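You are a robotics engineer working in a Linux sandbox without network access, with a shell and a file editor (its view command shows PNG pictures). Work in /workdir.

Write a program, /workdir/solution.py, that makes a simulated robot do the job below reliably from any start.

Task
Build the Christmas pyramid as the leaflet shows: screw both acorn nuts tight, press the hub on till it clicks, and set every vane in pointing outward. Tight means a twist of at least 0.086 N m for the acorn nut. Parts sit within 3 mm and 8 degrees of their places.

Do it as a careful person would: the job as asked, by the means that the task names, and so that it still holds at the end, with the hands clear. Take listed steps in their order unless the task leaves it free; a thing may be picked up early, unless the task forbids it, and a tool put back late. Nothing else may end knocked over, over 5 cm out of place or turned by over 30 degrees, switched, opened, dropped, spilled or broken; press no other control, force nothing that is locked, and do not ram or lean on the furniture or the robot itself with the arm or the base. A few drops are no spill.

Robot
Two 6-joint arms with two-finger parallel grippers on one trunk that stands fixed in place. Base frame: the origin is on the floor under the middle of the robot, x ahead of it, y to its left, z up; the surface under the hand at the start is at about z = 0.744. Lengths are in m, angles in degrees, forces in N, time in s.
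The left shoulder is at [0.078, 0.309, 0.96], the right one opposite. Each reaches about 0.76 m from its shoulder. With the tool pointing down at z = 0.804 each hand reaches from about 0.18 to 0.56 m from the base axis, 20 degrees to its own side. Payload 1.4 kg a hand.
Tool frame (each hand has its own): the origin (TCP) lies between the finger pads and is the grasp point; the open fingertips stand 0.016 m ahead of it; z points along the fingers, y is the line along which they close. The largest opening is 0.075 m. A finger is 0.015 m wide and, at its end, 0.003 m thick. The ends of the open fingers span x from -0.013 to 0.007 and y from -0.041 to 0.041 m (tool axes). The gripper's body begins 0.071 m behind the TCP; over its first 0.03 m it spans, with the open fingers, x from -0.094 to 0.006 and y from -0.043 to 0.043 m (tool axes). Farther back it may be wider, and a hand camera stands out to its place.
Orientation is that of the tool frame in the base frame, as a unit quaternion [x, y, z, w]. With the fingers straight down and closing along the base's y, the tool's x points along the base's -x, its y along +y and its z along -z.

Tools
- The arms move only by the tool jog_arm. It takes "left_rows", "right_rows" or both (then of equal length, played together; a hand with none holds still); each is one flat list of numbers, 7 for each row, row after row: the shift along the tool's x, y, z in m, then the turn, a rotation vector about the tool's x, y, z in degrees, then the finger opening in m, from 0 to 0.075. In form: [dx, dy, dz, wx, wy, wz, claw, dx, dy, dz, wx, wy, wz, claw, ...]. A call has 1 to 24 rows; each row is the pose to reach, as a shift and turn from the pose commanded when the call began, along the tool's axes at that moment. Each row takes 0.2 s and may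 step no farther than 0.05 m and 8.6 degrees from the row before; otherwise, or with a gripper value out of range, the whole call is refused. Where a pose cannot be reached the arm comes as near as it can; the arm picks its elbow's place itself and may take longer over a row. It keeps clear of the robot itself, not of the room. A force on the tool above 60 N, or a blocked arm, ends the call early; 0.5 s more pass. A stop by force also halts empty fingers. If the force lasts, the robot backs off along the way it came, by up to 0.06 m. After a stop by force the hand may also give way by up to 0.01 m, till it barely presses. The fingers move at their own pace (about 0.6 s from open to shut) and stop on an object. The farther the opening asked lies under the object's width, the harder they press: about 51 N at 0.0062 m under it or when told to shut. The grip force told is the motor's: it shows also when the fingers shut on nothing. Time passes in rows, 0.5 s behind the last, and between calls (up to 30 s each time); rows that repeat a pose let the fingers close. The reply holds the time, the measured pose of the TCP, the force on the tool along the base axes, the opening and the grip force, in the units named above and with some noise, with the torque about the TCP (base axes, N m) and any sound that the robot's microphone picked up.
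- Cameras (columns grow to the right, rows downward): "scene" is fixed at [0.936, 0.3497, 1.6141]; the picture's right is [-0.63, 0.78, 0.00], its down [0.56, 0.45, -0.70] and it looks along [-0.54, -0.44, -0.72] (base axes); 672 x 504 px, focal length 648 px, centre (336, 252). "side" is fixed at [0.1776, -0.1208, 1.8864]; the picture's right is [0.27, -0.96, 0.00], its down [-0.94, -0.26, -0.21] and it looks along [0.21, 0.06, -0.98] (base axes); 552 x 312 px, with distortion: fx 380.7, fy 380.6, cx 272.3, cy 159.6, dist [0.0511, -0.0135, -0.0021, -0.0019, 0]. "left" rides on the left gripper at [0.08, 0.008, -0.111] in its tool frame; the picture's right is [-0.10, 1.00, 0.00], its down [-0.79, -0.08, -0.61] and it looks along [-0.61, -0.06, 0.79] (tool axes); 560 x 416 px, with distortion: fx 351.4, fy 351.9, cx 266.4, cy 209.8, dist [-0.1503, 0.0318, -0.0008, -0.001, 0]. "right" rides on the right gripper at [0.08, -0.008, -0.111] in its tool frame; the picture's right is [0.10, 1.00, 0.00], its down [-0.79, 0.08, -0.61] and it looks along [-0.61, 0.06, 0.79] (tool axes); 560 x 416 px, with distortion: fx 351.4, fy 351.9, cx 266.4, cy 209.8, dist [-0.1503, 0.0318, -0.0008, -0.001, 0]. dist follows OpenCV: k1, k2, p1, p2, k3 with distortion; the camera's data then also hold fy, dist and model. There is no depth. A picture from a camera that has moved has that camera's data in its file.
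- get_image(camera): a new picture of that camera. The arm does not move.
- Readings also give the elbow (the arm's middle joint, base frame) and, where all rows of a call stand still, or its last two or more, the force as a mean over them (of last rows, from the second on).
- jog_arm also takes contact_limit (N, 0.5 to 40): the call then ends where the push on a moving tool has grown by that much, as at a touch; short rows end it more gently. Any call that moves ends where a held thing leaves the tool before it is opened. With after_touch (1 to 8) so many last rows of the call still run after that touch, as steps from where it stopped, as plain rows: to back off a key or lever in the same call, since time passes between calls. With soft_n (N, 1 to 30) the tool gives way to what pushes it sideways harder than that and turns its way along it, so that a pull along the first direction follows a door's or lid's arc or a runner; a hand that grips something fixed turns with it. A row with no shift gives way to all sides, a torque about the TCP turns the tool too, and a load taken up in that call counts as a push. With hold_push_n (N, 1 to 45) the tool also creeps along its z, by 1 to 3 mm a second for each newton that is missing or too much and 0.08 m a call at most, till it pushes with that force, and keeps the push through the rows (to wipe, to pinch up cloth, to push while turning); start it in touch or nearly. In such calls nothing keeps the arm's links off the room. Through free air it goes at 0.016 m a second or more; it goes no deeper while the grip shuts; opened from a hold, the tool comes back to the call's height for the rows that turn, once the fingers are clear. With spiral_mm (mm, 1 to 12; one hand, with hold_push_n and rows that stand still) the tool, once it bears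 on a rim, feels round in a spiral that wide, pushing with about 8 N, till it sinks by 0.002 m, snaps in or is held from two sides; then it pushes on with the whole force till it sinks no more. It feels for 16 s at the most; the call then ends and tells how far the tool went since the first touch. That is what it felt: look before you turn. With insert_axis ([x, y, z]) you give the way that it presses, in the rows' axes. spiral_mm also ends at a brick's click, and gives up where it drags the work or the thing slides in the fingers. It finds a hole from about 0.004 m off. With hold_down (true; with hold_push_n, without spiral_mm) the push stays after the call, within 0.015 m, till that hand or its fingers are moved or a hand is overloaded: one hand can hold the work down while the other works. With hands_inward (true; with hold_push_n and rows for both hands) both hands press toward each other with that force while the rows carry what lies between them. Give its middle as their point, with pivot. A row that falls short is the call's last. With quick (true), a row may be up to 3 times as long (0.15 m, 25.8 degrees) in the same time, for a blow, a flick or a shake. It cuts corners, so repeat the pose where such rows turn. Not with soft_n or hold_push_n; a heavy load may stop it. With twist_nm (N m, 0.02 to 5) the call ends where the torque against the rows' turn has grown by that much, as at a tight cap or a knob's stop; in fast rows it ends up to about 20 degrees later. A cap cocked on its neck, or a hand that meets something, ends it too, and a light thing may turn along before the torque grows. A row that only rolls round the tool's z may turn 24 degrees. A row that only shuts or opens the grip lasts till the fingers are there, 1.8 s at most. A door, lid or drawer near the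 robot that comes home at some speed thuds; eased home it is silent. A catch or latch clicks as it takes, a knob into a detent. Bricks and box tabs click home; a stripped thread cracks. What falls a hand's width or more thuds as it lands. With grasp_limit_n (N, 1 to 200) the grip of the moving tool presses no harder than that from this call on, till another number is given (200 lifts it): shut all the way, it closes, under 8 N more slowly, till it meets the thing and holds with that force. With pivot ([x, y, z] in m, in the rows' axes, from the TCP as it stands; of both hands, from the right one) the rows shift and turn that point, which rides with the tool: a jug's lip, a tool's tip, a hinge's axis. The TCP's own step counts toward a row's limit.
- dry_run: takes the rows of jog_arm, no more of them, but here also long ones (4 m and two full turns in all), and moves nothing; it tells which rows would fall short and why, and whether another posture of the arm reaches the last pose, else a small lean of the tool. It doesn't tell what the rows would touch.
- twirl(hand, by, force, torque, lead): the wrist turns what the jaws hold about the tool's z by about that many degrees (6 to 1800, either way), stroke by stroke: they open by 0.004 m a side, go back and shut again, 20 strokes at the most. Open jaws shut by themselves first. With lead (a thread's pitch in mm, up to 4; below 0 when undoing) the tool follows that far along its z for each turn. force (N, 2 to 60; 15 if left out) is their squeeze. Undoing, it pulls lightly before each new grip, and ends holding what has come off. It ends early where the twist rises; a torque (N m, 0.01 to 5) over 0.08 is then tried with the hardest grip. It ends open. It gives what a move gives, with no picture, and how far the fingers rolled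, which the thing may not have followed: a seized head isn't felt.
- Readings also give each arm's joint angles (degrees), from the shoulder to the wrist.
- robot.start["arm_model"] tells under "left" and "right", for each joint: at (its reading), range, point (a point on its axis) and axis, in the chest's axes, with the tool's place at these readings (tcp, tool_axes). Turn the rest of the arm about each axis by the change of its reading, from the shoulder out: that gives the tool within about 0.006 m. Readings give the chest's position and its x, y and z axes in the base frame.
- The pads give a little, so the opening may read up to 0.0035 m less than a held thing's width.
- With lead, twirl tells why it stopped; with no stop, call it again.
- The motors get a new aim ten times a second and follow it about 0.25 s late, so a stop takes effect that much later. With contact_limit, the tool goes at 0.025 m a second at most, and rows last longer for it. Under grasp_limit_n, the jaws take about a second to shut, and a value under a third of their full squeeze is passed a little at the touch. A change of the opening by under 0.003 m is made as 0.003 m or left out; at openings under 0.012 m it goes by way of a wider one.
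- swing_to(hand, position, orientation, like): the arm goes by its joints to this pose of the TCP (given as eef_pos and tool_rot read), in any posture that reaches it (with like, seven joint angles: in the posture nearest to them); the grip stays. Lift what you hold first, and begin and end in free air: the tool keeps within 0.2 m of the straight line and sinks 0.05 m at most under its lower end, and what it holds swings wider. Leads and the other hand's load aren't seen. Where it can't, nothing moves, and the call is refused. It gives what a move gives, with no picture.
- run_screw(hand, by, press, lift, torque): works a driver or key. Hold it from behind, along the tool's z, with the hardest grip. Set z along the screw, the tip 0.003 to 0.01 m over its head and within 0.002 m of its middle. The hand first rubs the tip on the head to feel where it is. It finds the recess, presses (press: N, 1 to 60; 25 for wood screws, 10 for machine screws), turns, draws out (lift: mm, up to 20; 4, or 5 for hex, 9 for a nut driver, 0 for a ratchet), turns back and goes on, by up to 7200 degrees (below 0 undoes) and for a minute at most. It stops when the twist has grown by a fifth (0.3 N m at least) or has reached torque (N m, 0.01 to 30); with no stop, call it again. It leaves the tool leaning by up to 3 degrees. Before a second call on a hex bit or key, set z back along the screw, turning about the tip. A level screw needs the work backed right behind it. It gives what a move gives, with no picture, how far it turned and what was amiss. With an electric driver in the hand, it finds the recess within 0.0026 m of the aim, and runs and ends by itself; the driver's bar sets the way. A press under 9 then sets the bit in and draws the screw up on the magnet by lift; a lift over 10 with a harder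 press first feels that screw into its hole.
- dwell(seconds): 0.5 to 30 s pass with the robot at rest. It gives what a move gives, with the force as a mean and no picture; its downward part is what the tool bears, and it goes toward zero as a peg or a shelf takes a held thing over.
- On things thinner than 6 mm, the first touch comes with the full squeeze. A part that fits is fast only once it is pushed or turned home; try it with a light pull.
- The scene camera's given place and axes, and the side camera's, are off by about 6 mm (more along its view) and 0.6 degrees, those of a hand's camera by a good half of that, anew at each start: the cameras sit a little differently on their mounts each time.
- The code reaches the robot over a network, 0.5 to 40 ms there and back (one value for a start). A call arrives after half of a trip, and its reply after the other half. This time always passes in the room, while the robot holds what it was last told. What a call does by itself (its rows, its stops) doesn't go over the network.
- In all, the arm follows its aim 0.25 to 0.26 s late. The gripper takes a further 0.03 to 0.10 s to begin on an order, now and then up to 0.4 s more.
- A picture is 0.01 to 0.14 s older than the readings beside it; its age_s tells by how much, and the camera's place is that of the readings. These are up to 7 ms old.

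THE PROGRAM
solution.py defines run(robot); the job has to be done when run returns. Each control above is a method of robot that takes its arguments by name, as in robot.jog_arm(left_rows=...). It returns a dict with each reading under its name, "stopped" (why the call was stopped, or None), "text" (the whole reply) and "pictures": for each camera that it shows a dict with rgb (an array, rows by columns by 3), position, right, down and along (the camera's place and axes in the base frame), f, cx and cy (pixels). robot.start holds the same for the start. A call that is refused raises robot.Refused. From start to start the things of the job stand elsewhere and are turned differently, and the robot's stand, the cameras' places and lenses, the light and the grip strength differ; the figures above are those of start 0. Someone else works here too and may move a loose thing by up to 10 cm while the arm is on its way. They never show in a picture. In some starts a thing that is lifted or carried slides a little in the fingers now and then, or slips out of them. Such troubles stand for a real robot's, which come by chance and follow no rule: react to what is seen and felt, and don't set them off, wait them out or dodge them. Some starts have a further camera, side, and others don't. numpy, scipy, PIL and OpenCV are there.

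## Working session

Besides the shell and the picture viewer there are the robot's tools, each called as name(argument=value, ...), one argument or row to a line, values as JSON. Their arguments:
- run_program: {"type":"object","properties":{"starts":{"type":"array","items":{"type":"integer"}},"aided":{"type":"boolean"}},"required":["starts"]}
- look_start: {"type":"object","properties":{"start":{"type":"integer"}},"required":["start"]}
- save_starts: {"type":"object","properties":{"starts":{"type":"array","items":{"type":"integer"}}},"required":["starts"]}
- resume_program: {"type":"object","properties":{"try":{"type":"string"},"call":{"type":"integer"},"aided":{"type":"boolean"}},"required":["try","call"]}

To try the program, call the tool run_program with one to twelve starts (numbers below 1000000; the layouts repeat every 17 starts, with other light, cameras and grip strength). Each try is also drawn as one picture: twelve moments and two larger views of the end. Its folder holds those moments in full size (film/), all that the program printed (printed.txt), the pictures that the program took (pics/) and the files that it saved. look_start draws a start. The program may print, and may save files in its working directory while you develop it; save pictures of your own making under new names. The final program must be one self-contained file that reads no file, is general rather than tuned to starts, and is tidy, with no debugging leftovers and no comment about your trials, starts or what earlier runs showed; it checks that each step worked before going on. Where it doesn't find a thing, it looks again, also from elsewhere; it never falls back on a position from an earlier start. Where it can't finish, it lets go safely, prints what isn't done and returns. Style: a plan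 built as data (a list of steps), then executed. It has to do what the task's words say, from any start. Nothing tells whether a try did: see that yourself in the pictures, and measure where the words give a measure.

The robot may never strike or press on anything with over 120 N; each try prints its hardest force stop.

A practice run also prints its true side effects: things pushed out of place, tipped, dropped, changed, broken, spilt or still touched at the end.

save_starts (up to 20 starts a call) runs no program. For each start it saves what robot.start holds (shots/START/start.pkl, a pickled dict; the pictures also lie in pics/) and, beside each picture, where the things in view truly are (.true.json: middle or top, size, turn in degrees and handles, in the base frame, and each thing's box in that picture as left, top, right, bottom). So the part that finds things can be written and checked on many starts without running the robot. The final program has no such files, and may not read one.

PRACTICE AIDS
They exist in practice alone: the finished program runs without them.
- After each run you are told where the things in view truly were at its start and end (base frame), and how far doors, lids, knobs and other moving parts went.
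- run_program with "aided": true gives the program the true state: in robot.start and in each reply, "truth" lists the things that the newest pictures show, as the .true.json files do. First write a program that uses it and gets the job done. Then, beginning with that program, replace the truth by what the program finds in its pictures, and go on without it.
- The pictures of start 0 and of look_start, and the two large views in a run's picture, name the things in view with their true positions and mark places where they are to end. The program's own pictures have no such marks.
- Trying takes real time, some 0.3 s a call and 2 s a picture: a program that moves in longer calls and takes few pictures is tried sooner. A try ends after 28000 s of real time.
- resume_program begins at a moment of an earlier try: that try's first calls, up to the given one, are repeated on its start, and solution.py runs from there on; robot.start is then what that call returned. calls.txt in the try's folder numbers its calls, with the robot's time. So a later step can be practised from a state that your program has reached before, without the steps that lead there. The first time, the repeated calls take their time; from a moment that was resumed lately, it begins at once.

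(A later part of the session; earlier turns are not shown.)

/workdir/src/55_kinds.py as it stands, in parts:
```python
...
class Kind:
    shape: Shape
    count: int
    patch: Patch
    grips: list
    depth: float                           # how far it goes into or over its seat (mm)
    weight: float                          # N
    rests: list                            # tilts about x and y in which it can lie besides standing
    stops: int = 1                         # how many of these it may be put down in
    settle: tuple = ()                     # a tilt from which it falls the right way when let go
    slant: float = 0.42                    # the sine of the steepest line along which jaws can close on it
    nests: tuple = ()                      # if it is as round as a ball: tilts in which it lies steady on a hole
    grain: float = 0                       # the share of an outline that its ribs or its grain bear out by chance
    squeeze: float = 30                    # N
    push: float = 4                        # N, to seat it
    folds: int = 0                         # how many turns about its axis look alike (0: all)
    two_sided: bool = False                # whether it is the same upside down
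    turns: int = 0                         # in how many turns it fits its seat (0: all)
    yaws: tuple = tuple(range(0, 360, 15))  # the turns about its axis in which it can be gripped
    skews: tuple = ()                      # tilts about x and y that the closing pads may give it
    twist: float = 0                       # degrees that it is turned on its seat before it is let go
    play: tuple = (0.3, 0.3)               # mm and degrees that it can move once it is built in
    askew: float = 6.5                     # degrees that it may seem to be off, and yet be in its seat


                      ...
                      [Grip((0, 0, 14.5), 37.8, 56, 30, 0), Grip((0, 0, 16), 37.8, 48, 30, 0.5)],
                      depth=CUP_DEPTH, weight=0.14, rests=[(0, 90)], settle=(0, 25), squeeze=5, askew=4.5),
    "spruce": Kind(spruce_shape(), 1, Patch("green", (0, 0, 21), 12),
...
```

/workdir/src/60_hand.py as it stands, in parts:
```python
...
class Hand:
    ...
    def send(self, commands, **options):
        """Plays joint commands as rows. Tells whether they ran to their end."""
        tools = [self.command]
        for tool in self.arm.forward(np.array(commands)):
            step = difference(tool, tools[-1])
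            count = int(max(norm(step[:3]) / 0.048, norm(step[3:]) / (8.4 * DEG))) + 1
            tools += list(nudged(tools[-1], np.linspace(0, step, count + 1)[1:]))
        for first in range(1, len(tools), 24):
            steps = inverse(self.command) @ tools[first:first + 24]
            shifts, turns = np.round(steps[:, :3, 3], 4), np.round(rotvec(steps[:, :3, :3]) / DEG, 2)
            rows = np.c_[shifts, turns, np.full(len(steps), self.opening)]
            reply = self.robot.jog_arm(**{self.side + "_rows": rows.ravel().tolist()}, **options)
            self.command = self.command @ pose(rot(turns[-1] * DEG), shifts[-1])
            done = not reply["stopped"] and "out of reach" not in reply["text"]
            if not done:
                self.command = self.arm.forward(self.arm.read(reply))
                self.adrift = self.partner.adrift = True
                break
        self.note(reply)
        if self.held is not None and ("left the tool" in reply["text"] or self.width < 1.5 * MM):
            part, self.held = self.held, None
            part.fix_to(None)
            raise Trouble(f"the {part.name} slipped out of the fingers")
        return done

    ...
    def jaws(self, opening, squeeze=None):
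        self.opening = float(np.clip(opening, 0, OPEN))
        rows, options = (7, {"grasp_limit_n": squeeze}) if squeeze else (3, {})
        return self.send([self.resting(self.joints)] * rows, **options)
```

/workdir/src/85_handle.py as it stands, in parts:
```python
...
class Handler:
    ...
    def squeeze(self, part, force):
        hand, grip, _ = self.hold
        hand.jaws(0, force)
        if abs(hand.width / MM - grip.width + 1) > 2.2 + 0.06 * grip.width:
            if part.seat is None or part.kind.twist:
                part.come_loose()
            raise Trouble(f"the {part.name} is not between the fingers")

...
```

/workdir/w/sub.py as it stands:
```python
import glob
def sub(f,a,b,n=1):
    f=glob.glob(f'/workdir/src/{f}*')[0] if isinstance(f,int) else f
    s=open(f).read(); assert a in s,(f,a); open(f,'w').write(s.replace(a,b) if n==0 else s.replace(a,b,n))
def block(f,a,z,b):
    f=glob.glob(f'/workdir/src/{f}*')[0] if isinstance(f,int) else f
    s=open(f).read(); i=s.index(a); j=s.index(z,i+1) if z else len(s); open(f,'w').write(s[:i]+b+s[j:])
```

run_program(
  starts=[113,115],
)

```text
start 113: the program ran to its end; ended at 555 s after 249 calls; force stops 0; side effects: py light2 broken; py light3 broken; picture: runs/048_start113/film.png
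truly, at the start (base frame, m): carousel with spindle middle [0.474, 0.152, 0.84], turned -11.0 degrees; turned angel middle [0.359, 0.311, 0.785], turned -35.0 degrees; turned spruce middle [0.453, 0.38, 0.786], turned -97.0 degrees; turned pillar middle [0.504, 0.277, 0.834], turned -94.0 degrees; turned pillar middle [0.508, 0.336, 0.834], turned -94.0 degrees; cross beam middle [0.232, -0.003, 0.774], turned -94.0 degrees; pyramid vane middle [0.428, -0.199, 0.787], turned -4.0 degrees; pyramid vane middle [0.422, -0.279, 0.787], turned -4.0 degrees; pyramid vane middle [0.416, -0.359, 0.787], turned -4.0 degrees; pyramid vane middle [0.279, -0.188, 0.787], turned -4.0 degrees; pyramid vane middle [0.273, -0.267, 0.787], turned -4.0 degrees; pyramid vane middle [0.267, -0.347, 0.787], turned -4.0 degrees; wax tea light middle [0.243, 0.126, 0.769], turned 136.0 degrees; wax tea light middle [0.273, 0.214, 0.769], turned -94.0 degrees; wax tea light middle [0.269, 0.308, 0.769], turned -141.0 degrees; wax tea light middle [0.341, 0.397, 0.766], turned -48.0 degrees
truly, at the end (base frame, m): carousel with spindle middle [0.391, -0.016, 0.861], turned -58.0 degrees; turned angel middle [0.365, -0.033, 0.809], turned 89.0 degrees; turned spruce middle [0.417, 0.001, 0.81], turned -148.0 degrees; turned pillar middle [0.504, 0.277, 0.834], turned -94.0 degrees; turned pillar middle [0.508, 0.336, 0.834], turned -94.0 degrees; cross beam middle [0.232, -0.003, 0.774], turned -94.0 degrees; pyramid vane middle [0.428, -0.199, 0.787], turned -4.0 degrees; pyramid vane middle [0.422, -0.279, 0.787], turned -4.0 degrees; pyramid vane middle [0.416, -0.359, 0.787], turned -4.0 degrees; pyramid vane middle [0.279, -0.188, 0.787], turned -4.0 degrees; pyramid vane middle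 [0.273, -0.267, 0.787], turned -4.0 degrees; pyramid vane middle [0.267, -0.347, 0.787], turned -4.0 degrees; wax tea light middle [0.453, -0.073, 0.781], turned 142.0 degrees; wax tea light middle [0.461, 0.03, 0.781], turned -5.0 degrees; wax tea light middle [0.322, -0.062, 0.781], turned 61.0 degrees; wax tea light middle [0.331, 0.039, 0.781], turned -91.0 degrees

start 115: the program ran to its end; ended at 600 s after 254 calls; force stops 0; side effects: py light3 broken; picture: runs/048_start115/film.png
truly, at the start (base frame, m): carousel with spindle middle [0.539, 0.122, 0.832], turned 91.0 degrees; turned angel middle [0.377, 0.259, 0.778], turned 55.0 degrees; turned spruce middle [0.43, 0.252, 0.778], turned 178.0 degrees; turned pillar middle [0.56, 0.195, 0.827], turned -93.0 degrees; turned pillar middle [0.563, 0.255, 0.827], turned -93.0 degrees; cross beam middle [0.295, -0.091, 0.767], turned -93.0 degrees; pyramid vane middle [0.496, -0.282, 0.78], turned -3.0 degrees; pyramid vane middle [0.491, -0.362, 0.78], turned -3.0 degrees; pyramid vane middle [0.487, -0.442, 0.78], turned -3.0 degrees; pyramid vane middle [0.346, -0.274, 0.78], turned -3.0 degrees; pyramid vane middle [0.342, -0.354, 0.78], turned -3.0 degrees; pyramid vane middle [0.337, -0.434, 0.78], turned -3.0 degrees; wax tea light middle [0.327, 0.057, 0.762], turned -93.0 degrees; wax tea light middle [0.315, 0.254, 0.762], turned -76.0 degrees; wax tea light middle [0.531, 0.316, 0.75], turned 89.0 degrees; wax tea light middle [0.356, 0.322, 0.756], turned 46.0 degrees
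truly, at the end (base frame, m): carousel with spindle middle [0.454, -0.1, 0.853], turned -148.0 degrees; turned angel middle [0.438, -0.074, 0.802], turned -179.0 degrees; turned spruce middle [0.47, -0.126, 0.802], turned 77.0 degrees; turned pillar middle [0.56, 0.195, 0.827], turned -93.0 degrees; turned pillar middle [0.563, 0.255, 0.827], turned -93.0 degrees; cross beam middle [0.295, -0.091, 0.767], turned -93.0 degrees; pyramid vane middle [0.496, -0.282, 0.78], turned -3.0 degrees; pyramid vane middle [0.491, -0.362, 0.78], turned -3.0 degrees; pyramid vane middle [0.487, -0.442, 0.78], turned -3.0 degrees; pyramid vane middle [0.346, -0.274, 0.78], turned -3.0 degrees; pyramid vane middle [0.342, -0.354, 0.78], turned -3.0 degrees; pyramid vane middle [0.337, -0.434, 0.78], turned -3.0 degrees; wax tea light middle [0.517, -0.154, 0.774], turned -131.0 degrees; wax tea light middle [0.522, -0.052, 0.774], turned -34.0 degrees; wax tea light middle [0.392, -0.046, 0.774], turned 62.0 degrees; wax tea light middle [0.386, -0.146, 0.774], turned -22.0 degrees
```

```bash
cd /workdir && for s in 113 115; do echo "## $s"; awk '/^== set in tea/{f=1} f' runs/048_start$s/log.txt | grep -v "look\|sight\|still_there\|rummage\|watch\|follow \(car\|hub\)\|poised\|  jaws\|sits\|lowered" | sed -E 's/ +/ /g; s/\[ /[/g; s/ wall.*//; s/ T \[.*//' | awk '/^ >/{printf "%s/%s ",$6,$8; t=1; next}{if(t)print "";t=0;print}' | cut -c1-150; done
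```

```text
## 113
== set in tea light attempt 0 call 143 t 328
 choose take tea light R pose 0 grip 0 yaw 75 lean 0 cost 1.1
 pick tea light q 0.77 134 [0.3 -0.1 0. -0.2 -0.3 0. ]
35.7/7.3 
 grip 151 [-0.2 1.3 -0.2 0.2 -0.1 0. ] w 35.7 g 7.3 F [-0.6 -0.3 0.3]
35.7/7.1 35.7/7.3 35.7/7.5 35.7/7.2 35.7/7.7 35.7/7.2 35.7/7.3 
== set in tea light attempt 0 call 169 t 384
 choose take tea light L pose 0 grip 0 yaw 60 lean -7 cost 1.3
 pick tea light q 0.74 137 [0. 0.1 -0.2 0.1 -0.4 -0. ]
35.7/5.7 
 grip 176 [0.8 -0.7 0.2 -0.1 -0.2 -0.2] w 35.7 g 5.7 F [-0.3 -0.6 0. ]
35.7/5.6 35.7/5.7 35.7/5.9 35.7/6.3 35.7/6.2 35.7/5.6 
== set in tea light attempt 0 call 192 t 431
 choose take tea light L pose 0 grip 0 yaw 330 lean -21 cost 1.5
 pick tea light q 0.88 114 [-0.1 0.4 -0.1 -0.2 -0.2 -0.2]
33.0/12.2 
 grip 199 [0.4 1.1 0.1 -0.1 -0.2 0.2] w 33.0 g 12.2 F [-0.2 -0.6 0.5]
28.9/4.9 28.9/4.0 28.9/3.8 28.9/3.1 28.9/3.8 28.9/3.9 28.9/4.3 28.9/3.5 28.9/3.6 28.9/4.0 28.9/4.5 
== set in tea light attempt 0 call 220 t 486
 choose take tea light L pose 0 grip 0 yaw 180 lean 0 cost 1.5
 pick tea light q 0.78 135 [-0.2 0.7 -0.6 0.4 -0. -0.3]
32.6/14.0 
 grip 228 [0.2 0.6 -0.6 0.4 -0. 0.2] w 32.6 g 14.0 F [-1.4 -0.5 0.3]
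31.3/4.8 31.3/4.3 31.3/4.2 31.3/4.9 31.3/4.5 31.3/4.0 31.3/4.3 31.3/3.7 
The pyramid is built.
END
## 115
== set in tea light attempt 0 call 135 t 329
 choose take tea light R pose 0 grip 0 yaw 120 lean 0 cost 1.1
 pick tea light q 0.70 138 [-0.5 -0.2 -0. -0.2 -0.3 -0. ]
36.2/6.4 
 grip 143 [-1.8 -0.2 0.2 -0.2 0.2 0.1] w 36.2 g 6.4 F [-1.2 0.2 1.2]
36.2/5.8 36.2/5.7 36.2/5.4 36.2/6.1 36.2/5.5 36.2/5.9 36.2/6.3 36.2/6.4 36.2/6.3 36.2/5.6 
== set in tea light attempt 0 call 163 t 390
 choose take tea light L pose 0 grip 0 yaw 150 lean 28 cost 2.7
 pick tea light q 0.71 139 [0.3 0.2 -0.1 -0.8 -0.1 0. ]
35.8/6.6 
 grip 170 [-0.4 0.4 0.2 0.4 0.2 0.3] w 35.8 g 6.6 F [-0.3 0.5 0.8]
35.8/6.5 35.8/6.7 35.8/6.8 35.8/6.6 35.8/6.5 35.8/7.4 35.8/7.7 
== set in tea light attempt 0 call 187 t 442
 choose take tea light L pose 0 grip 0 yaw 180 lean 21 cost 1.7
 pick tea light q 0.82 133 [-0.7 1.2 -0.1 1.6 0.4 -0.6]
31.8/10.3 
set in tea light: the tea light is not between the fingers
== set in tea light attempt 1 call 196 t 465
 inspect tea light [-120. 413. -6.] tilt 21
 examine 0.56 tea light [-121. 412. -6.] tilt 25
 examine 0.55 tea light [-121. 412. -6.] tilt 25
 choose take tea light L pose 0 grip 0 yaw 15 lean -21 cost 2.1
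 pick tea light q 0.57 116 [-3.3 -0.5 0.4 -0.5 0.4 -0.8]
33.0/10.1 
 grip 207 [0.8 0.7 0.4 -0. -0. 0.1] w 33.0 g 10.1 F [-0.1 -0.2 0.1]
28.2/5.1 28.2/4.5 28.2/4.0 28.2/4.2 28.2/4.6 28.2/4.2 28.2/4.5 28.2/4.3 
== set in tea light attempt 0 call 226 t 531
 choose take tea light L pose 0 grip 0 yaw 60 lean 0 cost 1.2
 pick tea light q 0.82 115 [0.5 0.2 -0.4 -0.5 0. -0.1]
35.5/5.6 
 grip 234 [-1.3 1.3 -2.1 0.2 0.1 0. ] w 35.5 g 5.6 F [0.5 1.1 0.4]
35.5/4.7 35.4/4.4 35.4/4.4 35.4/4.8 35.4/4.3 35.4/5.0 
The pyramid is built.
END
```

```bash
cd /workdir && cat > w/e126.py <<'EOF'
from sub import *
sub(55,"""    push: float = 4                        # N, to seat it
""","""    dent: float = np.inf                   # if it is frail: by how many mm the jaws may close in on it
    push: float = 4                        # N, to seat it
""")
sub(55,"settle=(0, 25), squeeze=5, askew=4.5),","settle=(0, 25), squeeze=7, dent=2.6, push=3,\n                      askew=4.5),")
sub(85,"""        hand.jaws(0, force)
        if abs(""","""        hand.jaws((grip.width - part.kind.dent) * MM, force)
        if hand.empty or abs(""")
sub(60,'''("left the tool" in reply["text"] or self.width < 1.5 * MM)''','''("left the tool" in reply["text"] or self.empty)''')
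EOF
cd w; python e126.py; cd ..; sed -n 60,135p src/60_hand.py | grep -n "width\|property\|def " ; for s in 111 108; do echo "## $s"; awk '/^== set in vane/{f=1} f' runs/045_start$s/log.txt | grep "choose turn_rotor\|  grip\|^==" | grep -A1 "turn_rotor\|^==" | grep -v "^--" | sed -E 's/ +/ /g; s/ g .*//; s/ t [0-9].*//' | tr '\n' ';' | sed 's/==/\n==/g' | cut -c1-220; done
```

```text
18:    def __init__(self, robot, side):
47:    def note(self, reply):
50:        self.reply, self.width = reply, reply[self.side + "_gripper_width"]
55:    def update_nodes(self):
59:    def pass_through(self, joints):
63:    def overhang(self, joints):
71:    def true_joints(self, joints):
76:    @property
## 111

== set in vane attempt 0 call 761; grip 767 [-1.3 0. 0.8 -0.1 -0.1 -0.1] w 6.1;
== set in vane attempt 0 call 790; grip 799 [ 0.2 0.2 0.8 0.2 -0.3 0.1] w 6.1;
== set in vane attempt 0 call 817; choose turn_rotor hub R pose 0 grip 0 yaw 45 lean 28 cost 0.6; grip 823 [ 0.1 -1.3 2.2 0.2 -0.1 -0.2] w 53.2;
== set in vane attempt 0 call 854; choose turn_rotor vane R pose 0 grip 1 yaw 0 lean 35 cost 1.2; grip 861 [ 1.5 0.3 -0.2 0.2 -0.3 -0.2] w 6.8;
== set in vane attempt 0 call 892; choose turn_rotor vane R pose 0 grip 1 yaw 180 lean 21 cost 1.0; grip 899 [-0.2 -0.6 -3.5 -0. 0.1 0.2] w 6.5;
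== set in vane attempt 1 call 931; grip 936 [ 0.4 -0.6 1.2 -0. -0.3 -0.1] w 6.1;
== set in vane attempt 0 call 957; choose turn_rotor vane R pose 0 grip 1 yaw 0 lean 42 cost 1.5; grip 964 [ 0.5 0.2 0.4 -0. -0.2 0.1] w 6.1;
== check pyramid attempt 0 call 994;
## 108

== set in vane attempt 0 call 811; grip 818 [ 0.1 -1.1 0.4 -0.1 -0.2 -0.3] w 6.1;
== set in vane attempt 0 call 835; grip 843 [-0.7 0.8 1.5 0.1 0.2 0.3] w 6.1;
== set in vane attempt 0 call 860; choose turn_rotor hub L pose 0 grip 0 yaw 315 lean 42 cost 0.8; grip 868 [-0.8 -1.2 2.2 -0.1 0. -0.2] w 53.1;
== set in vane attempt 0 call 897; choose turn_rotor hub L pose 0 grip 0 yaw 0 lean 54 cost 1.3; grip 904 [ 0. -0.2 1.3 -0.2 -0.2 -0. ] w 53.4;
== set in vane attempt 0 call 935; choose turn_rotor vane R pose 0 grip 1 yaw 180 lean 46 cost 1.5; grip 941 [-0. -0.5 -0.7 0.1 0. -0.1] w 6.7;
== set in vane attempt 0 call 967; choose turn_rotor vane R pose 0 grip 1 yaw 180 lean 46 cost 1.5; grip 973 [-0.7 -0.4 -6.4 -0. 0.2 0. ] w 8.2;
== check pyramid attempt 0 call 1024;
== set in vane attempt 1 call 1031; grip 1041 [-0.9 -0.3 -0.9 -0. 0.1 0.1] w 6.2;
== check pyramid attempt 1 call 1060;
```

```bash
cd /workdir && wc -l src/*.py && cat src/60_hand.py
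```

```text
   134 src/10_math.py
   192 src/20_shapes.py
    94 src/30_arm.py
   336 src/40_vision.py
    92 src/50_parts.py
   120 src/55_kinds.py
   305 src/60_hand.py
   167 src/65_bench.py
   247 src/70_plan.py
   310 src/80_find.py
   352 src/85_handle.py
   316 src/90_job.py
  2665 total


# ---------------------------------------------------------------------------
# A hand: its shape, where it truly is, and how to move it through friction.
# ---------------------------------------------------------------------------

OPEN = 0.075
DOWN = np.diag([-1.0, 1, -1])
PAD = np.array([-1, 0, 9]) * MM
# Sections through a finger: z, x of its front and back edges, y of its inner and outer faces.
FINGER = np.array([(14, 6.6, -4.6, -0.7, 2.4), (-12.2, 7.2, -29.2, 0.25, 6.6), (-50, 7.5, -66, 2.45, 22)])


def finger_shape(side):
    sections = FINGER * [1, 1, 1, side, side]
    solids = [Convex([(x, y, s[0]) for s in sections[k:k + 2] for x in s[1:3] for y in s[3:]]) for k in (0, 1)]
    carriage = box((-94, 7.5), (side * 2, side * 23), (-68, -50))
    lines = [Line(sections[:, [1, 4, 0]]), Line(np.vstack([sections[0, [1, 3, 0]], sections[:2, [2, 3, 0]]]))]
    return Shape([], lines, solids + [carriage])


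def finger_balls():
    """Balls (x, y, z, radius) that fill the finger on the side of positive y."""
    balls = []
    for z in (14, 10.5, 6, 1, -5, -11, -18, -26, -36, -48, -58):
        front, back, inner, outer = (np.interp(-z, -FINGER[:, 0], FINGER[:, k]) for k in range(1, 5))
        inner, back = max(inner, 0), back - 2 if z > -40 else -94
        radius = (outer - inner) / 2 + 0.6
        count = int(np.ceil((front - back - 2 * radius) / (1.2 * radius + 1.5))) + 1
        balls += [(x, inner + radius, z, radius) for x in np.linspace(back + radius, front - radius, count)]
    return np.array(balls) * MM


FINGER_SHAPES = {side: finger_shape(side) for side in (-1, 1)}
FINGER_BALLS = finger_balls()
PALM_SHAPE = Shape([box((-94, 6), (-46, 46), (-86, -53)), Turned([(31, -200), (31, -86)], (-44, 0))])
BOOM_SHAPE = Shape([box((-20, 75), (-13, 13), (-132, -112)), box((72, 103), (-21, 21), (-136, -104))])
PALM_BALLS = np.array([(x, y, -69, 20) for x in (-80, -56, -32, -8) for y in (-29, -10, 10, 29)]
                      + [(-44, 0, z, 35) for z in (-105, -135)] + [(x, 0, -122, 16) for x in (-5, 12, 29, 46, 63)]
                      + [(87, 0, -120, 28)]) * MM
# The shelf that the arms stand on, with its front edges, and the mast.
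TRUNK_SHAPE = Shape([], [Line([(160, -350, z), (160, 350, z)]) for z in (793, 858)],
                    [box((-130, 160), (-442, 442), (793, 858)), Turned([(45, 860), (35, 1700)], (-40, 0))])
# Radii of the foot, the upper arm, the elbow, the forearm, the wrist and its motor.
LINK_RADII = (50, 45, 44, 38, 46, 42)


def gripper_balls(width):
    finger = FINGER_BALLS + [0, width / 2, 0, 0]
    return np.vstack([PALM_BALLS, finger, finger * [1, -1, 1, 1]])


class Trouble(Exception):
    """A step did not work out."""


class Cramped(Trouble):
    """No hand has the reach or the room for what is to be done."""


class Hand:
    """One arm with its gripper and camera.

    The readings miss the truth by degrees, so a Kalman filter learns from every picture: the joints'
    offsets and sag, the place of the foot, the camera's seat, a shift that grows as the arm stretches out,
    and a local rest that fades with travel.
    """

    OFFSET, SAG, FOOT, MOUNT, STRETCH, REST = (slice(k, k + 6) for k in range(0, 36, 6))
    PLAY = np.array([0.19, 0.04, 0.01, 0.03, 0.06, 0.04]) * DEG
    LOADED_PLAY = np.array([0, 0, 0, 0.1, 0.08, 0.1]) * DEG
    LEVERS = np.array([0.45, 0.4, 0.35, 0.22, 0.2, 0.13])
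    STIFFNESS = np.array([80, 80, 80, 10, 10, 10])
    REST_COV = spread(0.9, 0.2)
    UNSURE_PLAY = np.array([0.06, 0.03, 0.02, 0.05, 0.06, 0.12]) * DEG

    def __init__(self, robot, side):
        start = robot.start
        self.robot, self.side, self.arm = robot, side, Arm(start, side)
        self.state = np.zeros(36)
        self.state[self.SAG] = np.array([0, 1.3, 0.3, 5.5, 6.5, 0]) * DEG
        self.cov = block_diag(np.diag(np.array([0, 0.6, 0.5, 3, 1.5, 2.5]) * DEG) ** 2,
                              np.diag(np.array([0, 1, 1, 2.5, 4, 0]) * DEG) ** 2,
                              spread(15, (0.7, 0.8, 1.2)), spread(3.2, 0.35), spread((7, 4, 3), 0), self.REST_COV)
        # The more the wrist's pitch is off, the more a stretched arm falls short.
        coupling = np.eye(36)
        coupling[self.STRETCH.start, 3] = -0.15
        self.cov = coupling @ self.cov @ coupling.T
        self.joints, self.slack, self.clicked = self.arm.read(start), np.zeros(6), False
        self.drag = np.c_[np.zeros(6), [0.22, 0.25, 0.3, 0.28, 0.32, 0.28]] * DEG
        self.drag_cov = np.tile(np.diag([0.12, 0.15]) ** 2 * DEG ** 2, (6, 1, 1))
        self.command, self.adrift, self.seen_at = self.arm.forward(self.joints), True, self.joints
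        self.mount = inverse(self.command) @ camera_pose(start["pictures"][side])
        self.opening, self.held, self.partner, self.finger_looks = OPEN, None, None, 0
        self.camera = Node(np.eye(4))
        self.tool = Node(np.eye(4), parent=self.camera)
        lengths = norm(np.diff(self.arm.skeleton(self.joints), axis=0)) / MM
        self.links = [Shape([Turned([(0.6 * r, -r), (r, -0.4 * r), (r, length + 0.4 * r), (0.6 * r, length + r)])])
                      for r, length in zip(LINK_RADII, lengths)]
        self.note(start)
        self.berth = pose(DOWN, self.arm.foot * [1, 1.35, 1] + [0.21, 0, 0.08])
        self.parked_nodes = self.nodes(self.solve(self.berth)[0])

    # What the hand knows of itself.

    def note(self, reply):
        joints = self.arm.read(reply)
        self.pass_through(joints)
        self.reply, self.width = reply, reply[self.side + "_gripper_width"]
        self.clicked |= re.search("heard.*(snap|click)", reply.get("text", "")) is not None
        self.force, self.torque = (np.array(reply[self.side + key]) for key in ("_ft_force", "_wrist_torque"))
        self.update_nodes()

    def update_nodes(self):
        self.pose = self.tool_at(self.joints)
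        self.camera.local, self.tool.local = self.pose @ self.eye, inverse(self.eye)

    def pass_through(self, joints):
        self.slack = np.clip(self.slack - (joints - self.joints), -self.PLAY, self.PLAY)
        self.joints = joints

    def overhang(self, joints):
        """The lever of the hand's weight about each joint."""
        frames = self.arm.frames(joints)
        weight = apply(frames[5] @ self.arm.tool, [-0.04, 0, -0.11])
        levers = [weight - apply(frame, point) for frame, point in zip(frames, self.arm.points)]
        axes = [frame[..., :3, :3] @ axis for frame, axis in zip(frames, self.arm.axes)]
        return np.stack([r[..., 0] * a[..., 1] - r[..., 1] * a[..., 0] for r, a in zip(levers, axes)], axis=-1)

    def true_joints(self, joints):
        overhang = self.overhang(joints)
        sag = self.state[self.SAG] * overhang + self.LOADED_PLAY * np.tanh(overhang / 0.003)
        return joints + self.slack + self.state[self.OFFSET] + sag

    @property
    def stand(self):
        return nudged(shift(self.arm.foot), self.state[self.FOOT]) @ shift(-self.arm.foot)

    def tool_at(self, joints):
        rest = self.state[self.REST] + self.arm.stretch(joints)[..., None] * self.state[self.STRETCH]
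        return nudged(self.stand @ self.arm.forward(self.true_joints(joints)), rest)

    @property
    def eye(self):
        """The camera's pose in the tool frame."""
        return nudged(self.mount, self.state[self.MOUNT])

    def solve(self, tools, rounds=7):
        """Joint readings that truly put the tool at these poses, and the room left to the limits."""
        joints, room = self.arm.solve(inverse(self.stand) @ tools)
        for _ in range(rounds):
            joints, room = self.arm.solve(self.arm.forward(joints) @ inverse(self.tool_at(joints)) @ tools)
        return joints, room

    def nodes(self, joints):
        """The hand as solids: two fingers, palm, camera boom, then the links."""
        tool = self.tool_at(joints)
        nodes = [Node(tool @ shift(side * self.width / 2 * Y), shape=FINGER_SHAPES[side]) for side in (-1, 1)]
        nodes += [Node(tool, shape=PALM_SHAPE), Node(tool, shape=BOOM_SHAPE)]
        points = apply(self.stand, self.arm.skeleton(self.true_joints(joints)))
        nodes += [Node(pose(tilt_onto(Z, b - a), a), shape=link) for a, b, link in zip(points, points[1:], self.links)]
        for node in nodes:
            node.margin = 1.5 * MM
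        return nodes

    def balls(self, joints, width):
        """Balls that fill palm, fingers and arm in a stack of postures: centres, radii and gaps to its own links."""
        local = gripper_balls(width)
        points = apply(self.stand, self.arm.skeleton(self.true_joints(joints)))
        centres, radii = [apply(self.tool_at(joints), local[:, :3])], [local[:, 3]]
        for link, count in ((1, 8), (3, 8), (4, 3), (5, 3)):
            share = np.linspace(0, 1, count)[:, None]
            centres.append(points[:, link, None] * (1 - share) + points[:, link + 1, None] * share)
            radii.append(np.full(count, LINK_RADII[link] * MM))
        links = np.concatenate([points[:, :1] - 0.04 * Z, points[:, :1], centres[1], centres[2][:, :-2]], axis=1)
        own = norm(centres[0][:, :len(PALM_BALLS), None] - links[:, None]).min(axis=2) - PALM_BALLS[:, 3] - 0.035
        return np.concatenate(centres, axis=1), np.concatenate(radii), own

    def loosen(self, doubt=0):
        """Frees the camera's node for a fit, as far as its pose is unsure. Gives that pose's slope by the state."""
        tool, eye = self.pose, self.camera.position
        carried = lever(eye - tool[:3, 3])
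        by_joint = carried @ self.arm.jacobian(self.true_joints(self.joints))
        slope = np.hstack([by_joint, by_joint * self.overhang(self.joints), lever(eye - self.arm.foot),
                           block_diag(tool[:3, :3], tool[:3, :3]), carried * self.arm.stretch(self.joints), carried])
        self.cov[self.REST, self.REST] += doubt
        self.camera.cov = slope @ self.cov @ slope.T
        return slope

    def forget(self):
        """Lets what was learnt of the last posture fade with the way gone since."""
        way = self.joints - self.seen_at
        keep = np.ones(36)
        keep[self.REST] = np.exp(-norm(way) / 0.6 - 0.01)
        self.state, self.cov, self.seen_at = self.state * keep, self.cov * np.outer(keep, keep), self.joints
        play = self.arm.jacobian(self.joints) * self.UNSURE_PLAY * min(norm(way) / DEG, 1)
        self.cov[self.REST, self.REST] += (1 - keep[-1] ** 2) * self.REST_COV + play @ play.T
        self.update_nodes()

    def learn(self, slope, twist, cov):
        """Takes over what a fit made of slope @ state: its change and its new covariance."""
        before = slope @ self.cov @ slope.T
        gain = np.linalg.solve(before, slope @ self.cov).T
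        self.state = self.state + gain @ twist
        self.cov = self.cov - gain @ (before - cov) @ gain.T
        self.cov = (self.cov + self.cov.T) / 2
        self.update_nodes()

    # Moving.

    def friction(self, joints):
        """How far each joint trails its command."""
        return self.drag[:, 1] + np.abs(self.overhang(joints)) * [0, 0.8, 0.2, 0.5, 0, 0] * DEG

    def learn_drag(self, lead, miss):
        """A Kalman filter for each joint's standing error and friction, from where a free move ended."""
        slopes = np.c_[np.ones(6), lead]
        self.drag_cov += np.diag([0.025, 0.012]) ** 2 * DEG ** 2
        along = np.einsum("jab,jb->ja", self.drag_cov, slopes) * (np.abs(lead) > 0.9)[:, None]
        gains = along / (np.sum(along * slopes, axis=1) + (0.22 * DEG) ** 2)[:, None]
        self.drag += gains * np.clip(miss, -0.8 * DEG, 0.8 * DEG)[:, None]
        self.drag_cov -= gains[:, :, None] * along[:, None]

    def send(self, commands, **options):
        """Plays joint commands as rows. Tells whether they ran to their end."""
        tools = [self.command]
        for tool in self.arm.forward(np.array(commands)):
            step = difference(tool, tools[-1])
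            count = int(max(norm(step[:3]) / 0.048, norm(step[3:]) / (8.4 * DEG))) + 1
            tools += list(nudged(tools[-1], np.linspace(0, step, count + 1)[1:]))
        for first in range(1, len(tools), 24):
            steps = inverse(self.command) @ tools[first:first + 24]
            shifts, turns = np.round(steps[:, :3, 3], 4), np.round(rotvec(steps[:, :3, :3]) / DEG, 2)
            rows = np.c_[shifts, turns, np.full(len(steps), self.opening)]
            reply = self.robot.jog_arm(**{self.side + "_rows": rows.ravel().tolist()}, **options)
            self.command = self.command @ pose(rot(turns[-1] * DEG), shifts[-1])
            done = not reply["stopped"] and "out of reach" not in reply["text"]
            if not done:
                self.command = self.arm.forward(self.arm.read(reply))
                self.adrift = self.partner.adrift = True
                break
        self.note(reply)
        if self.held is not None and ("left the tool" in reply["text"] or self.empty):
            part, self.held = self.held, None
            part.fix_to(None)
            raise Trouble(f"the {part.name} slipped out of the fingers")
        return done

    def anchor(self):
        """Rows count from the last command, which any stop leaves unknown. A swing on the spot sets it anew."""
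        if self.adrift:
            tool, like = self.arm.forward(self.joints), list(self.reply[self.side + "_joint angles"])
            position, turn = np.round(tool[:3, 3], 4), np.round(Rotation.from_matrix(tool[:3, :3]).as_quat(), 4)
            with contextlib.suppress(self.robot.Refused):
                self.note(self.robot.swing_to(hand=self.side, position=position.tolist(), orientation=turn.tolist(),
                                              like=like))
                self.command, self.adrift = pose(Rotation.from_quat(turn).as_matrix(), position), False

    def strain(self, joints, force, torque=(0, 0, 0)):
        """How far the joints' commands must lead for the pads to exert a force and a torque."""
        torque = torque + np.cross(self.tool_at(joints)[:3, :3] @ PAD, force)
        return self.arm.jacobian(self.true_joints(joints)).T @ np.r_[force, torque] / self.STIFFNESS

    def resting(self, joints):
        """The command that just holds a posture."""
        return joints + self.drag[:, 0] + (0 if self.held is None else self.strain(joints, self.held.kind.weight * Z))

    def follow(self, path, free=False, push=0, **options):
        """Runs through postures, a row each, with every joint led by as much as it trails. May push down as well."""
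        lead, commands = np.zeros(6), []
        for joints in path:
            lead = np.clip(lead + (joints - self.joints) / (0.1 * DEG), -1, 1)
            commands.append(self.resting(joints) + lead * self.friction(joints) + self.strain(joints, -push * Z))
            self.pass_through(joints)
        done = self.send(commands, **options)
        if done and free:
            miss = path[-1] - self.joints
            self.adrift |= np.abs(miss).max() > 2 * DEG
            if not self.adrift:
                self.learn_drag(lead, miss)
            self.adrift |= norm(self.arm.jacobian(self.joints)[:3] @ miss) > 4 * MM
        return done

    def press(self, force, torque=(0, 0, 0), rows=3):
        """Leans on what the hand touches."""
        strain = self.strain(self.joints, force, torque)
        return self.send([self.resting(self.joints) + strain * min((k + 1) / rows, 1) for k in range(rows + 2)])

    def line(self, start, goal, step):
        """Postures along the straight way between two tool poses, and the room they leave to the limits."""
        way = difference(goal, start)
        count = int(max(norm(way[:3]), norm(way[3:]) * 0.12) / step) + 1
        return self.solve(nudged(start, np.linspace(0, way, count + 1)[1:]))

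    def glide(self, *goals, step=4 * MM, **options):
        """Moves along straight lines, as far as the arm reaches."""
        self.anchor()
        paths, rooms = zip(*(self.line(a, b, step) for a, b in zip((self.pose,) + goals, goals)))
        path = np.vstack(paths)[np.minimum.accumulate(np.concatenate(rooms)) > DEG]
        return len(path) > 0 and self.follow(path, **options)

    def jaws(self, opening, squeeze=None):
        self.opening = float(np.clip(opening, 0, OPEN))
        rows, options = (7, {"grasp_limit_n": squeeze}) if squeeze else (3, {})
        return self.send([self.resting(self.joints)] * rows, **options)
```

```bash
cd /workdir && cat src/90_job.py
```

```text
# ---------------------------------------------------------------------------
# The job: the leaflet as a list of steps, and how each kind of step is done.
# ---------------------------------------------------------------------------

# A step: what is done, to which kind of part, and the part that takes it with the seats it has for it.
Step = namedtuple("Step", "action name host seats", defaults=(None, ()))


def make_plan():
    recesses = [at(side * RECESS_SPAN, 0, DISC_TOP - RECESS_DEPTH) for side in (-1, 1)]
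    sockets = [spin(k * np.pi / 3) @ at(SOCKET_SPAN, 0, HUB_TOP - PEG) for k in range(6)]
    return [
        Step("set in", "carousel", "base", [at(0, 0, WASHER_TOP)]),
        Step("set in", "spruce", "carousel", recesses),
        Step("set in", "angel", "carousel", recesses),
        *[Step("set in", "tea light", "base", [at(x, y, BASE_TOP - CUP_DEPTH)]) for x, y in CUPS],
        *[Step("set in", "pillar", "base", [at(0, side * PILLAR_SPAN, BASE_TOP - TENON)]) for side in (-1, 1)],
        Step("check", "pyramid"),
        Step("set in", "beam", "base", [at(0, 0, BEAM_SEAT) @ spin(turn) for turn in (0, np.pi)]),
        *[Step("set in", "nut", "pillar", [at(0, 0, NUT_SEAT + THREAD_LENGTH)]), Step("screw tight", "nut")] * 2,
        Step("set in", "hub", "carousel", [at(0, 0, SPINDLE_TOP - HUB_BORE)]),
        Step("press home", "hub"),
        *[Step("set in", "vane", "hub", sockets)] * 6,
        Step("check", "pyramid"),
    ]


class Job:
    ATTEMPTS = 15
    EASY, HARD = 4.0, 5.0
    RUNNING_TORQUE, TIGHT_READING = 0.05, 0.165

    def __init__(self, robot, plan):
        self.plan, self.results = plan, {}
        self.bench = Bench(robot)
        self.planner = Planner(self.bench)
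        self.finder = Finder(self.bench, self.planner)
        self.handler = Handler(self.bench, self.planner)

    def undone(self):
        """The numbers of the steps that are not done, or whose parts have come loose since."""
        return [number for number in range(len(self.plan))
                if number not in self.results or not all(part.seat for part in self.results[number])]

    def carry_out(self):
        """Works through the plan. Each action gives the parts that it has seen to, or raises Trouble."""
        actions = {"set in": self.set_in, "screw tight": self.screw_tight, "press home": self.press_home,
                   "check": self.check}
        attempts, cramps = Counter(), Counter()
        while self.undone() and attempts[self.undone()[0]] < self.ATTEMPTS:
            number = self.undone()[0]
            step = self.plan[number]
            self.planner.leeway = np.clip(cramps[number] - 1, 0, 3) * MM
            try:
                self.handler.give_back()
                self.results[number] = actions[step.action](step, attempts[number])
            except Trouble as trouble:
                print(f"{step.action} {step.name}: {trouble}")
                cramps[number] += isinstance(trouble, Cramped)
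            attempts[number] += 1

    def withdraw(self):
        """Lets go of everything and takes the hands clear."""
        bench = self.bench
        with contextlib.suppress(Trouble, bench.robot.Refused):
            self.handler.give_back()
        for hand in 2 * sorted(bench.hands, key=lambda each: -norm(each.pose[:3, 3] - bench.base.position)):
            with contextlib.suppress(Trouble, bench.robot.Refused):
                self.planner.park(hand)

    def check(self, step, attempt):
        """Looks the pyramid over from both sides, for parts that have been knocked out of their seats."""
        bench, views = self.bench, []
        parts = [part for part in bench.parts if part.seat and part.name in ("spruce", "angel", "tea light", "vane")]
        middle = np.mean([part.middle for part in parts], axis=0)
        for hand in bench.hands:
            views += self.finder.view_of(middle, 0.36, 35, 0, [hand])
        for name in ROTOR:
            for host in bench.built(name):
                bench.follow(host, views)
        for part in parts:
            if not bench.still_there(part, views, 0.42):
                part.come_loose()
                raise Trouble(f"a {part.name} is not seen in its seat")
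        return parts

    def take_stock(self, name):
        """Makes sure of every loose part whose place is in doubt, and that one of this kind is at hand."""
        bench = self.bench
        for _ in range(12):
            doubtful = [part for part in bench.parts if not (part.sure or part.seat)]
            if not doubtful:
                break
            views = self.finder.inspect(doubtful[0])
            if bench.missing(doubtful[0].name):
                self.finder.search(views, doubtful[0].middle)
        if not bench.loose(name):
            self.finder.search([])
        if not bench.loose(name):
            raise Trouble(f"no {name} is to be seen")

    # Setting a part in.

    def free_seats(self, step):
        seats = [Node(local, parent=host) for host in self.bench.built(step.host) for local in step.seats]
        taken = [part.seat.position for part in self.bench.parts if part.seat]
        return [seat for seat in seats if all(norm(seat.position - other) > 9 * MM for other in taken)]

    def set_in(self, step, attempt):
        bench, handler, seats = self.bench, self.handler, self.free_seats(step)
        for _ in range(7):
            self.take_stock(step.name)
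            for part, seat in itertools.product(bench.loose(step.name), seats):
                if part.sits_in(seat, 1.5):
                    if part.kind.twist:
                        seat.local = at(0, 0, -THREAD_LENGTH / 2) @ seat.local
                    part.build_in(seat)
                    return [part]
            part = self.take(step.name, seats, min(0.1 * attempt, 0.3))
            if part:
                break
        else:
            raise Cramped(f"the {step.name} cannot be brought to its seat")
        seat = handler.insert(seats)
        if part.kind.twist:
            handler.wind(-part.kind.twist * DEG, 2 * self.RUNNING_TORQUE)
        handler.let_go()
        part.build_in(seat)
        views = bench.looks(handler.watchers)
        bench.follow(seat.parent, views)
        if not bench.still_there(part, views, 0.48):
            part.come_loose()
            raise Trouble(f"the {part.name} is not seen in its seat")
        return [part]

    def take(self, name, seats, trust):
        """Picks up a part in a hold that serves a seat. Failing that, makes one move toward such a hold."""
        handler, host, starts = self.handler, seats[0].parent, []
        parts = sorted(self.bench.loose(name), key=lambda part: norm(part.position[:2]))
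        parts = [part for part in parts if any(part.is_over(seat) for seat in seats)][:1] or parts
        ends = handler.seat_costs(parts[0], [seat.pose for seat in seats]).min(axis=1, keepdims=True)
        for part in parts:
            starts.append(handler.start_costs(part).min(axis=1, keepdims=True))
            if (starts[-1] + ends).min() < self.EASY:
                break
        starts = np.concatenate(starts, axis=1)
        cost, (hold, index) = (starts + ends).min(), handler.cheapest(parts[0], starts + ends)
        if cost > self.HARD and host.name in ROTOR:
            angles = np.radians(np.arange(-180, 180, 30))
            ends = np.hstack([handler.seat_costs(parts[0], [seats[0].pose]) for _ in self.rotor_at(angles)])
            bearings = np.array([heading(seat.local[:3, 3]) for seat in seats])
            turns = np.array([min(wrapped(angle + bearings[0] - bearings), key=abs) for angle in angles])
            costs = (starts.min(axis=1, keepdims=True) + ends).min(axis=(0, 2, 3, 4)) + 0.3 * np.abs(turns)
            if costs.min() < cost - 1:
                return self.turn_rotor(turns[np.argmin(costs)], host)
        if cost < np.inf:
            handler.pick(parts[index], hold, trust)
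            return parts[index]
        if ends.min() == np.inf:
            raise Cramped(f"no hand reaches the seat of the {name}")
        part = parts[handler.cheapest(parts[0], starts)[1]]
        hold, where = handler.stopover(part, ends.min(axis=1, keepdims=True))
        if hold is None:
            return handler.shove(part)
        handler.pick(part, hold, trust)
        return handler.put_down(where)

    def rotor_at(self, angles):
        """Pictures the carousel, with all that rides on it, turned by each of these angles."""
        carousel = self.bench.built("carousel")[0]
        before = carousel.local
        for angle in angles:
            carousel.local = before @ spin(angle)
            yield angle
        carousel.local = before

    def turn_rotor(self, angle, host):
        """Turns the carousel by this angle, or a good share of it, holding any part that rides on it."""
        handler, carousel = self.handler, self.bench.built("carousel")[0]
        for turn in (angle, angle / 2, angle / 4):
            options = []
            for part in [part for part in self.bench.parts if part.rides_on(host)]:
                costs, samples = np.zeros(2), np.linspace(0, turn, int(abs(turn) / (35 * DEG)) + 2)
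                for _ in self.rotor_at(samples):
                    costs = np.maximum(handler.costs(part, [part.pose], 0, costs < np.inf).T, costs.T).T
                options.append((part, costs))
            part, costs = min(options, key=lambda option: option[1].min())
            if costs.min() < np.inf:
                break
        else:
            raise Cramped("the carousel cannot be turned")
        hold = handler.cheapest(part, costs)[0]
        self.bench.follow(host, handler.reach_for(part, hold))
        handler.close_on(part, hold, 15)
        angles = turn * np.sin(np.linspace(0, np.pi / 2, int(abs(turn) / (4 * DEG)) + 4)[1:]) ** 2
        hold.hand.glide(*[part.pose @ hold.tool for _ in self.rotor_at(angles)], step=15 * MM)
        carousel.local = carousel.local @ spin(turn)
        handler.let_go()
        self.bench.follow(host, [self.bench.look(hold.hand)])

    # Screwing a nut down.

    def turning_hold(self, nut):
        """A hold from which the hand can turn far clockwise, and how far."""
        costs = self.handler.costs(nut, [nut.pose], 0)
        worst = np.maximum.accumulate(np.concatenate([np.roll(costs, k, axis=3) for k in range(14)], axis=1), axis=1)
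        spans = np.radians(nut.kind.yaws[:14])
        worst += 12 / np.maximum(spans, 1e-3)[:, None, None, None]
        if worst.min() > 100:
            raise Cramped("no hand can turn the nut")
        hold, index = self.handler.cheapest(nut, worst)
        return hold, spans[index]

    def screw_tight(self, step, attempt):
        bench, handler = self.bench, self.handler
        nut = min(bench.built(step.name), key=lambda part: part.fast)
        hold, span = self.turning_hold(nut)
        hand, torque = hold.hand, self.RUNNING_TORQUE

        def postures(start, end, step):
            angles = np.linspace(start, end, int(abs(end - start) / (step * DEG)) + 2)[1:]
            return hand.solve(nut.pose @ spin(-angles) @ hold.tool)[0]

        def turned():
            return wrapped(-heading((inverse(nut.pose) @ hand.pose @ inverse(hold.tool))[:3, 0]) - span / 2) + span / 2

        bench.follow(nut, handler.reach_for(nut, hold))
        handler.close_on(nut, hold, 14)
        for stroke in range(int(10 * 2 * np.pi / span)):
            ran_free = hand.follow(postures(0, span, 8), twist_nm=torque)
            hand.jaws(hold.grip.width * MM + 12 * MM)
            hand.anchor()
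            nut.local[2, 3] = max(nut.local[2, 3] - THREAD_PITCH * MM * turned() / (2 * np.pi), NUT_SEAT * MM)
            nut.seat.local = shift(nut.local[2, 3] * Z)
            hand.follow(postures(turned(), 0, 8))
            if stroke % 3 == 0 or not ran_free:
                bench.jolt()
                bench.follow(nut, [bench.look(hand)])
            hand.glide(nut.pose @ hold.tool)
            handler.squeeze(nut, 280 * torque if ran_free else 35)
            if not ran_free:
                if self.twist(hand, postures(0, min(span, 50 * DEG), 2)):
                    handler.let_go()
                    nut.fast = True
                    return [nut]
                torque = min(torque + 0.015, 0.1)
        raise Trouble("the nut does not get tight")

    def twist(self, hand, postures):
        """Turns on through these postures till the torque shows that the nut is tight.

        The longer the nut resists, the harder the hand bears down on it, so that the loose base does not turn along.
        """
        readings = [0.0, 0.0]
        for joints in postures:
            hand.follow([joints], push=min(4 + sum(reading > 0.09 for reading in readings), 16))
            readings.append(hand.torque[2])
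            if np.mean(readings[-3:]) > self.TIGHT_READING:
                break
        hand.follow([hand.joints])
        return np.mean(readings[-3:]) > self.TIGHT_READING

    # Pressing the hub on.

    def press_home(self, step, attempt):
        hub = self.bench.built(step.name)[0]
        if not any(hand.clicked for hand in self.bench.hands):
            self.press_on(hub)
        hub.local, hub.seat.local = (at(0, 0, -CLICK_TRAVEL) @ local for local in (hub.local, hub.seat.local))
        return [hub]

    def press_on(self, hub):
        """Presses on the middle of the hub with the fingertips, harder and harder, till it is heard to catch."""
        bench, options, tools = self.bench, [], fingertips_at(apply(hub.pose, HUB_TOP * MM * Z))
        for hand in bench.hands:
            costs = sum(self.planner.costs(hand, shift(up * Z) @ tools, SHUT, hub) for up in (0, LIFT)) / 2
            for k in np.argsort(costs)[:min(np.sum(costs < np.inf), 80)]:
                give = norm(hand.strain(hand.solve(tools[k])[0], -40 * Z)[3:])
                options.append((costs[k] + give / (5 * DEG), k, hand))
        if not options:
            raise Cramped("no hand reaches the hub")
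        _, k, hand = min(options, key=lambda option: option[0])
        hand.opening = SHUT
        self.planner.go(hand, shift(LIFT * Z) @ tools[k])
        bench.follow(hub, [bench.look(hand)])
        top = apply(hub.pose, HUB_TOP * MM * Z)
        tool = fingertips_at(top)[k]
        hand.glide(shift(15 * MM * Z) @ tool, shift(-2 * MM * Z) @ tool, step=2 * MM)
        for force in (8, 14, 20, 25, 30, 35, 40, 44, 48):
            hand.press(-force * Z, np.cross(top - apply(tool, PAD), -force * Z), rows=1)
            if hand.clicked or norm(hand.pose[:3, 3] - tool[:3, 3]) > 14 * MM:
                break
        for force in (8, 0):
            hand.press(-force * Z, rows=1)
        hand.glide(shift(LIFT * Z) @ hand.pose)
        bench.jolt()
        views = [bench.look(hand)]
        bench.follow(hub, views)
        if not hand.clicked:
            if not bench.still_there(hub, views, 0.42):
                hub.come_loose()
            raise Trouble("the hub was not heard to click")


def run(robot):
    job = Job(robot, make_plan())
    try:
        job.finder.survey()
        job.carry_out()
    except (Trouble, robot.Refused) as trouble:
        print(f"Stopped: {trouble}.")
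    job.withdraw()
    undone = [f"{job.plan[number].action} {job.plan[number].name}" for number in job.undone()]
    print("Not done: " + ", ".join(undone) if undone else "The pyramid is built.")
```

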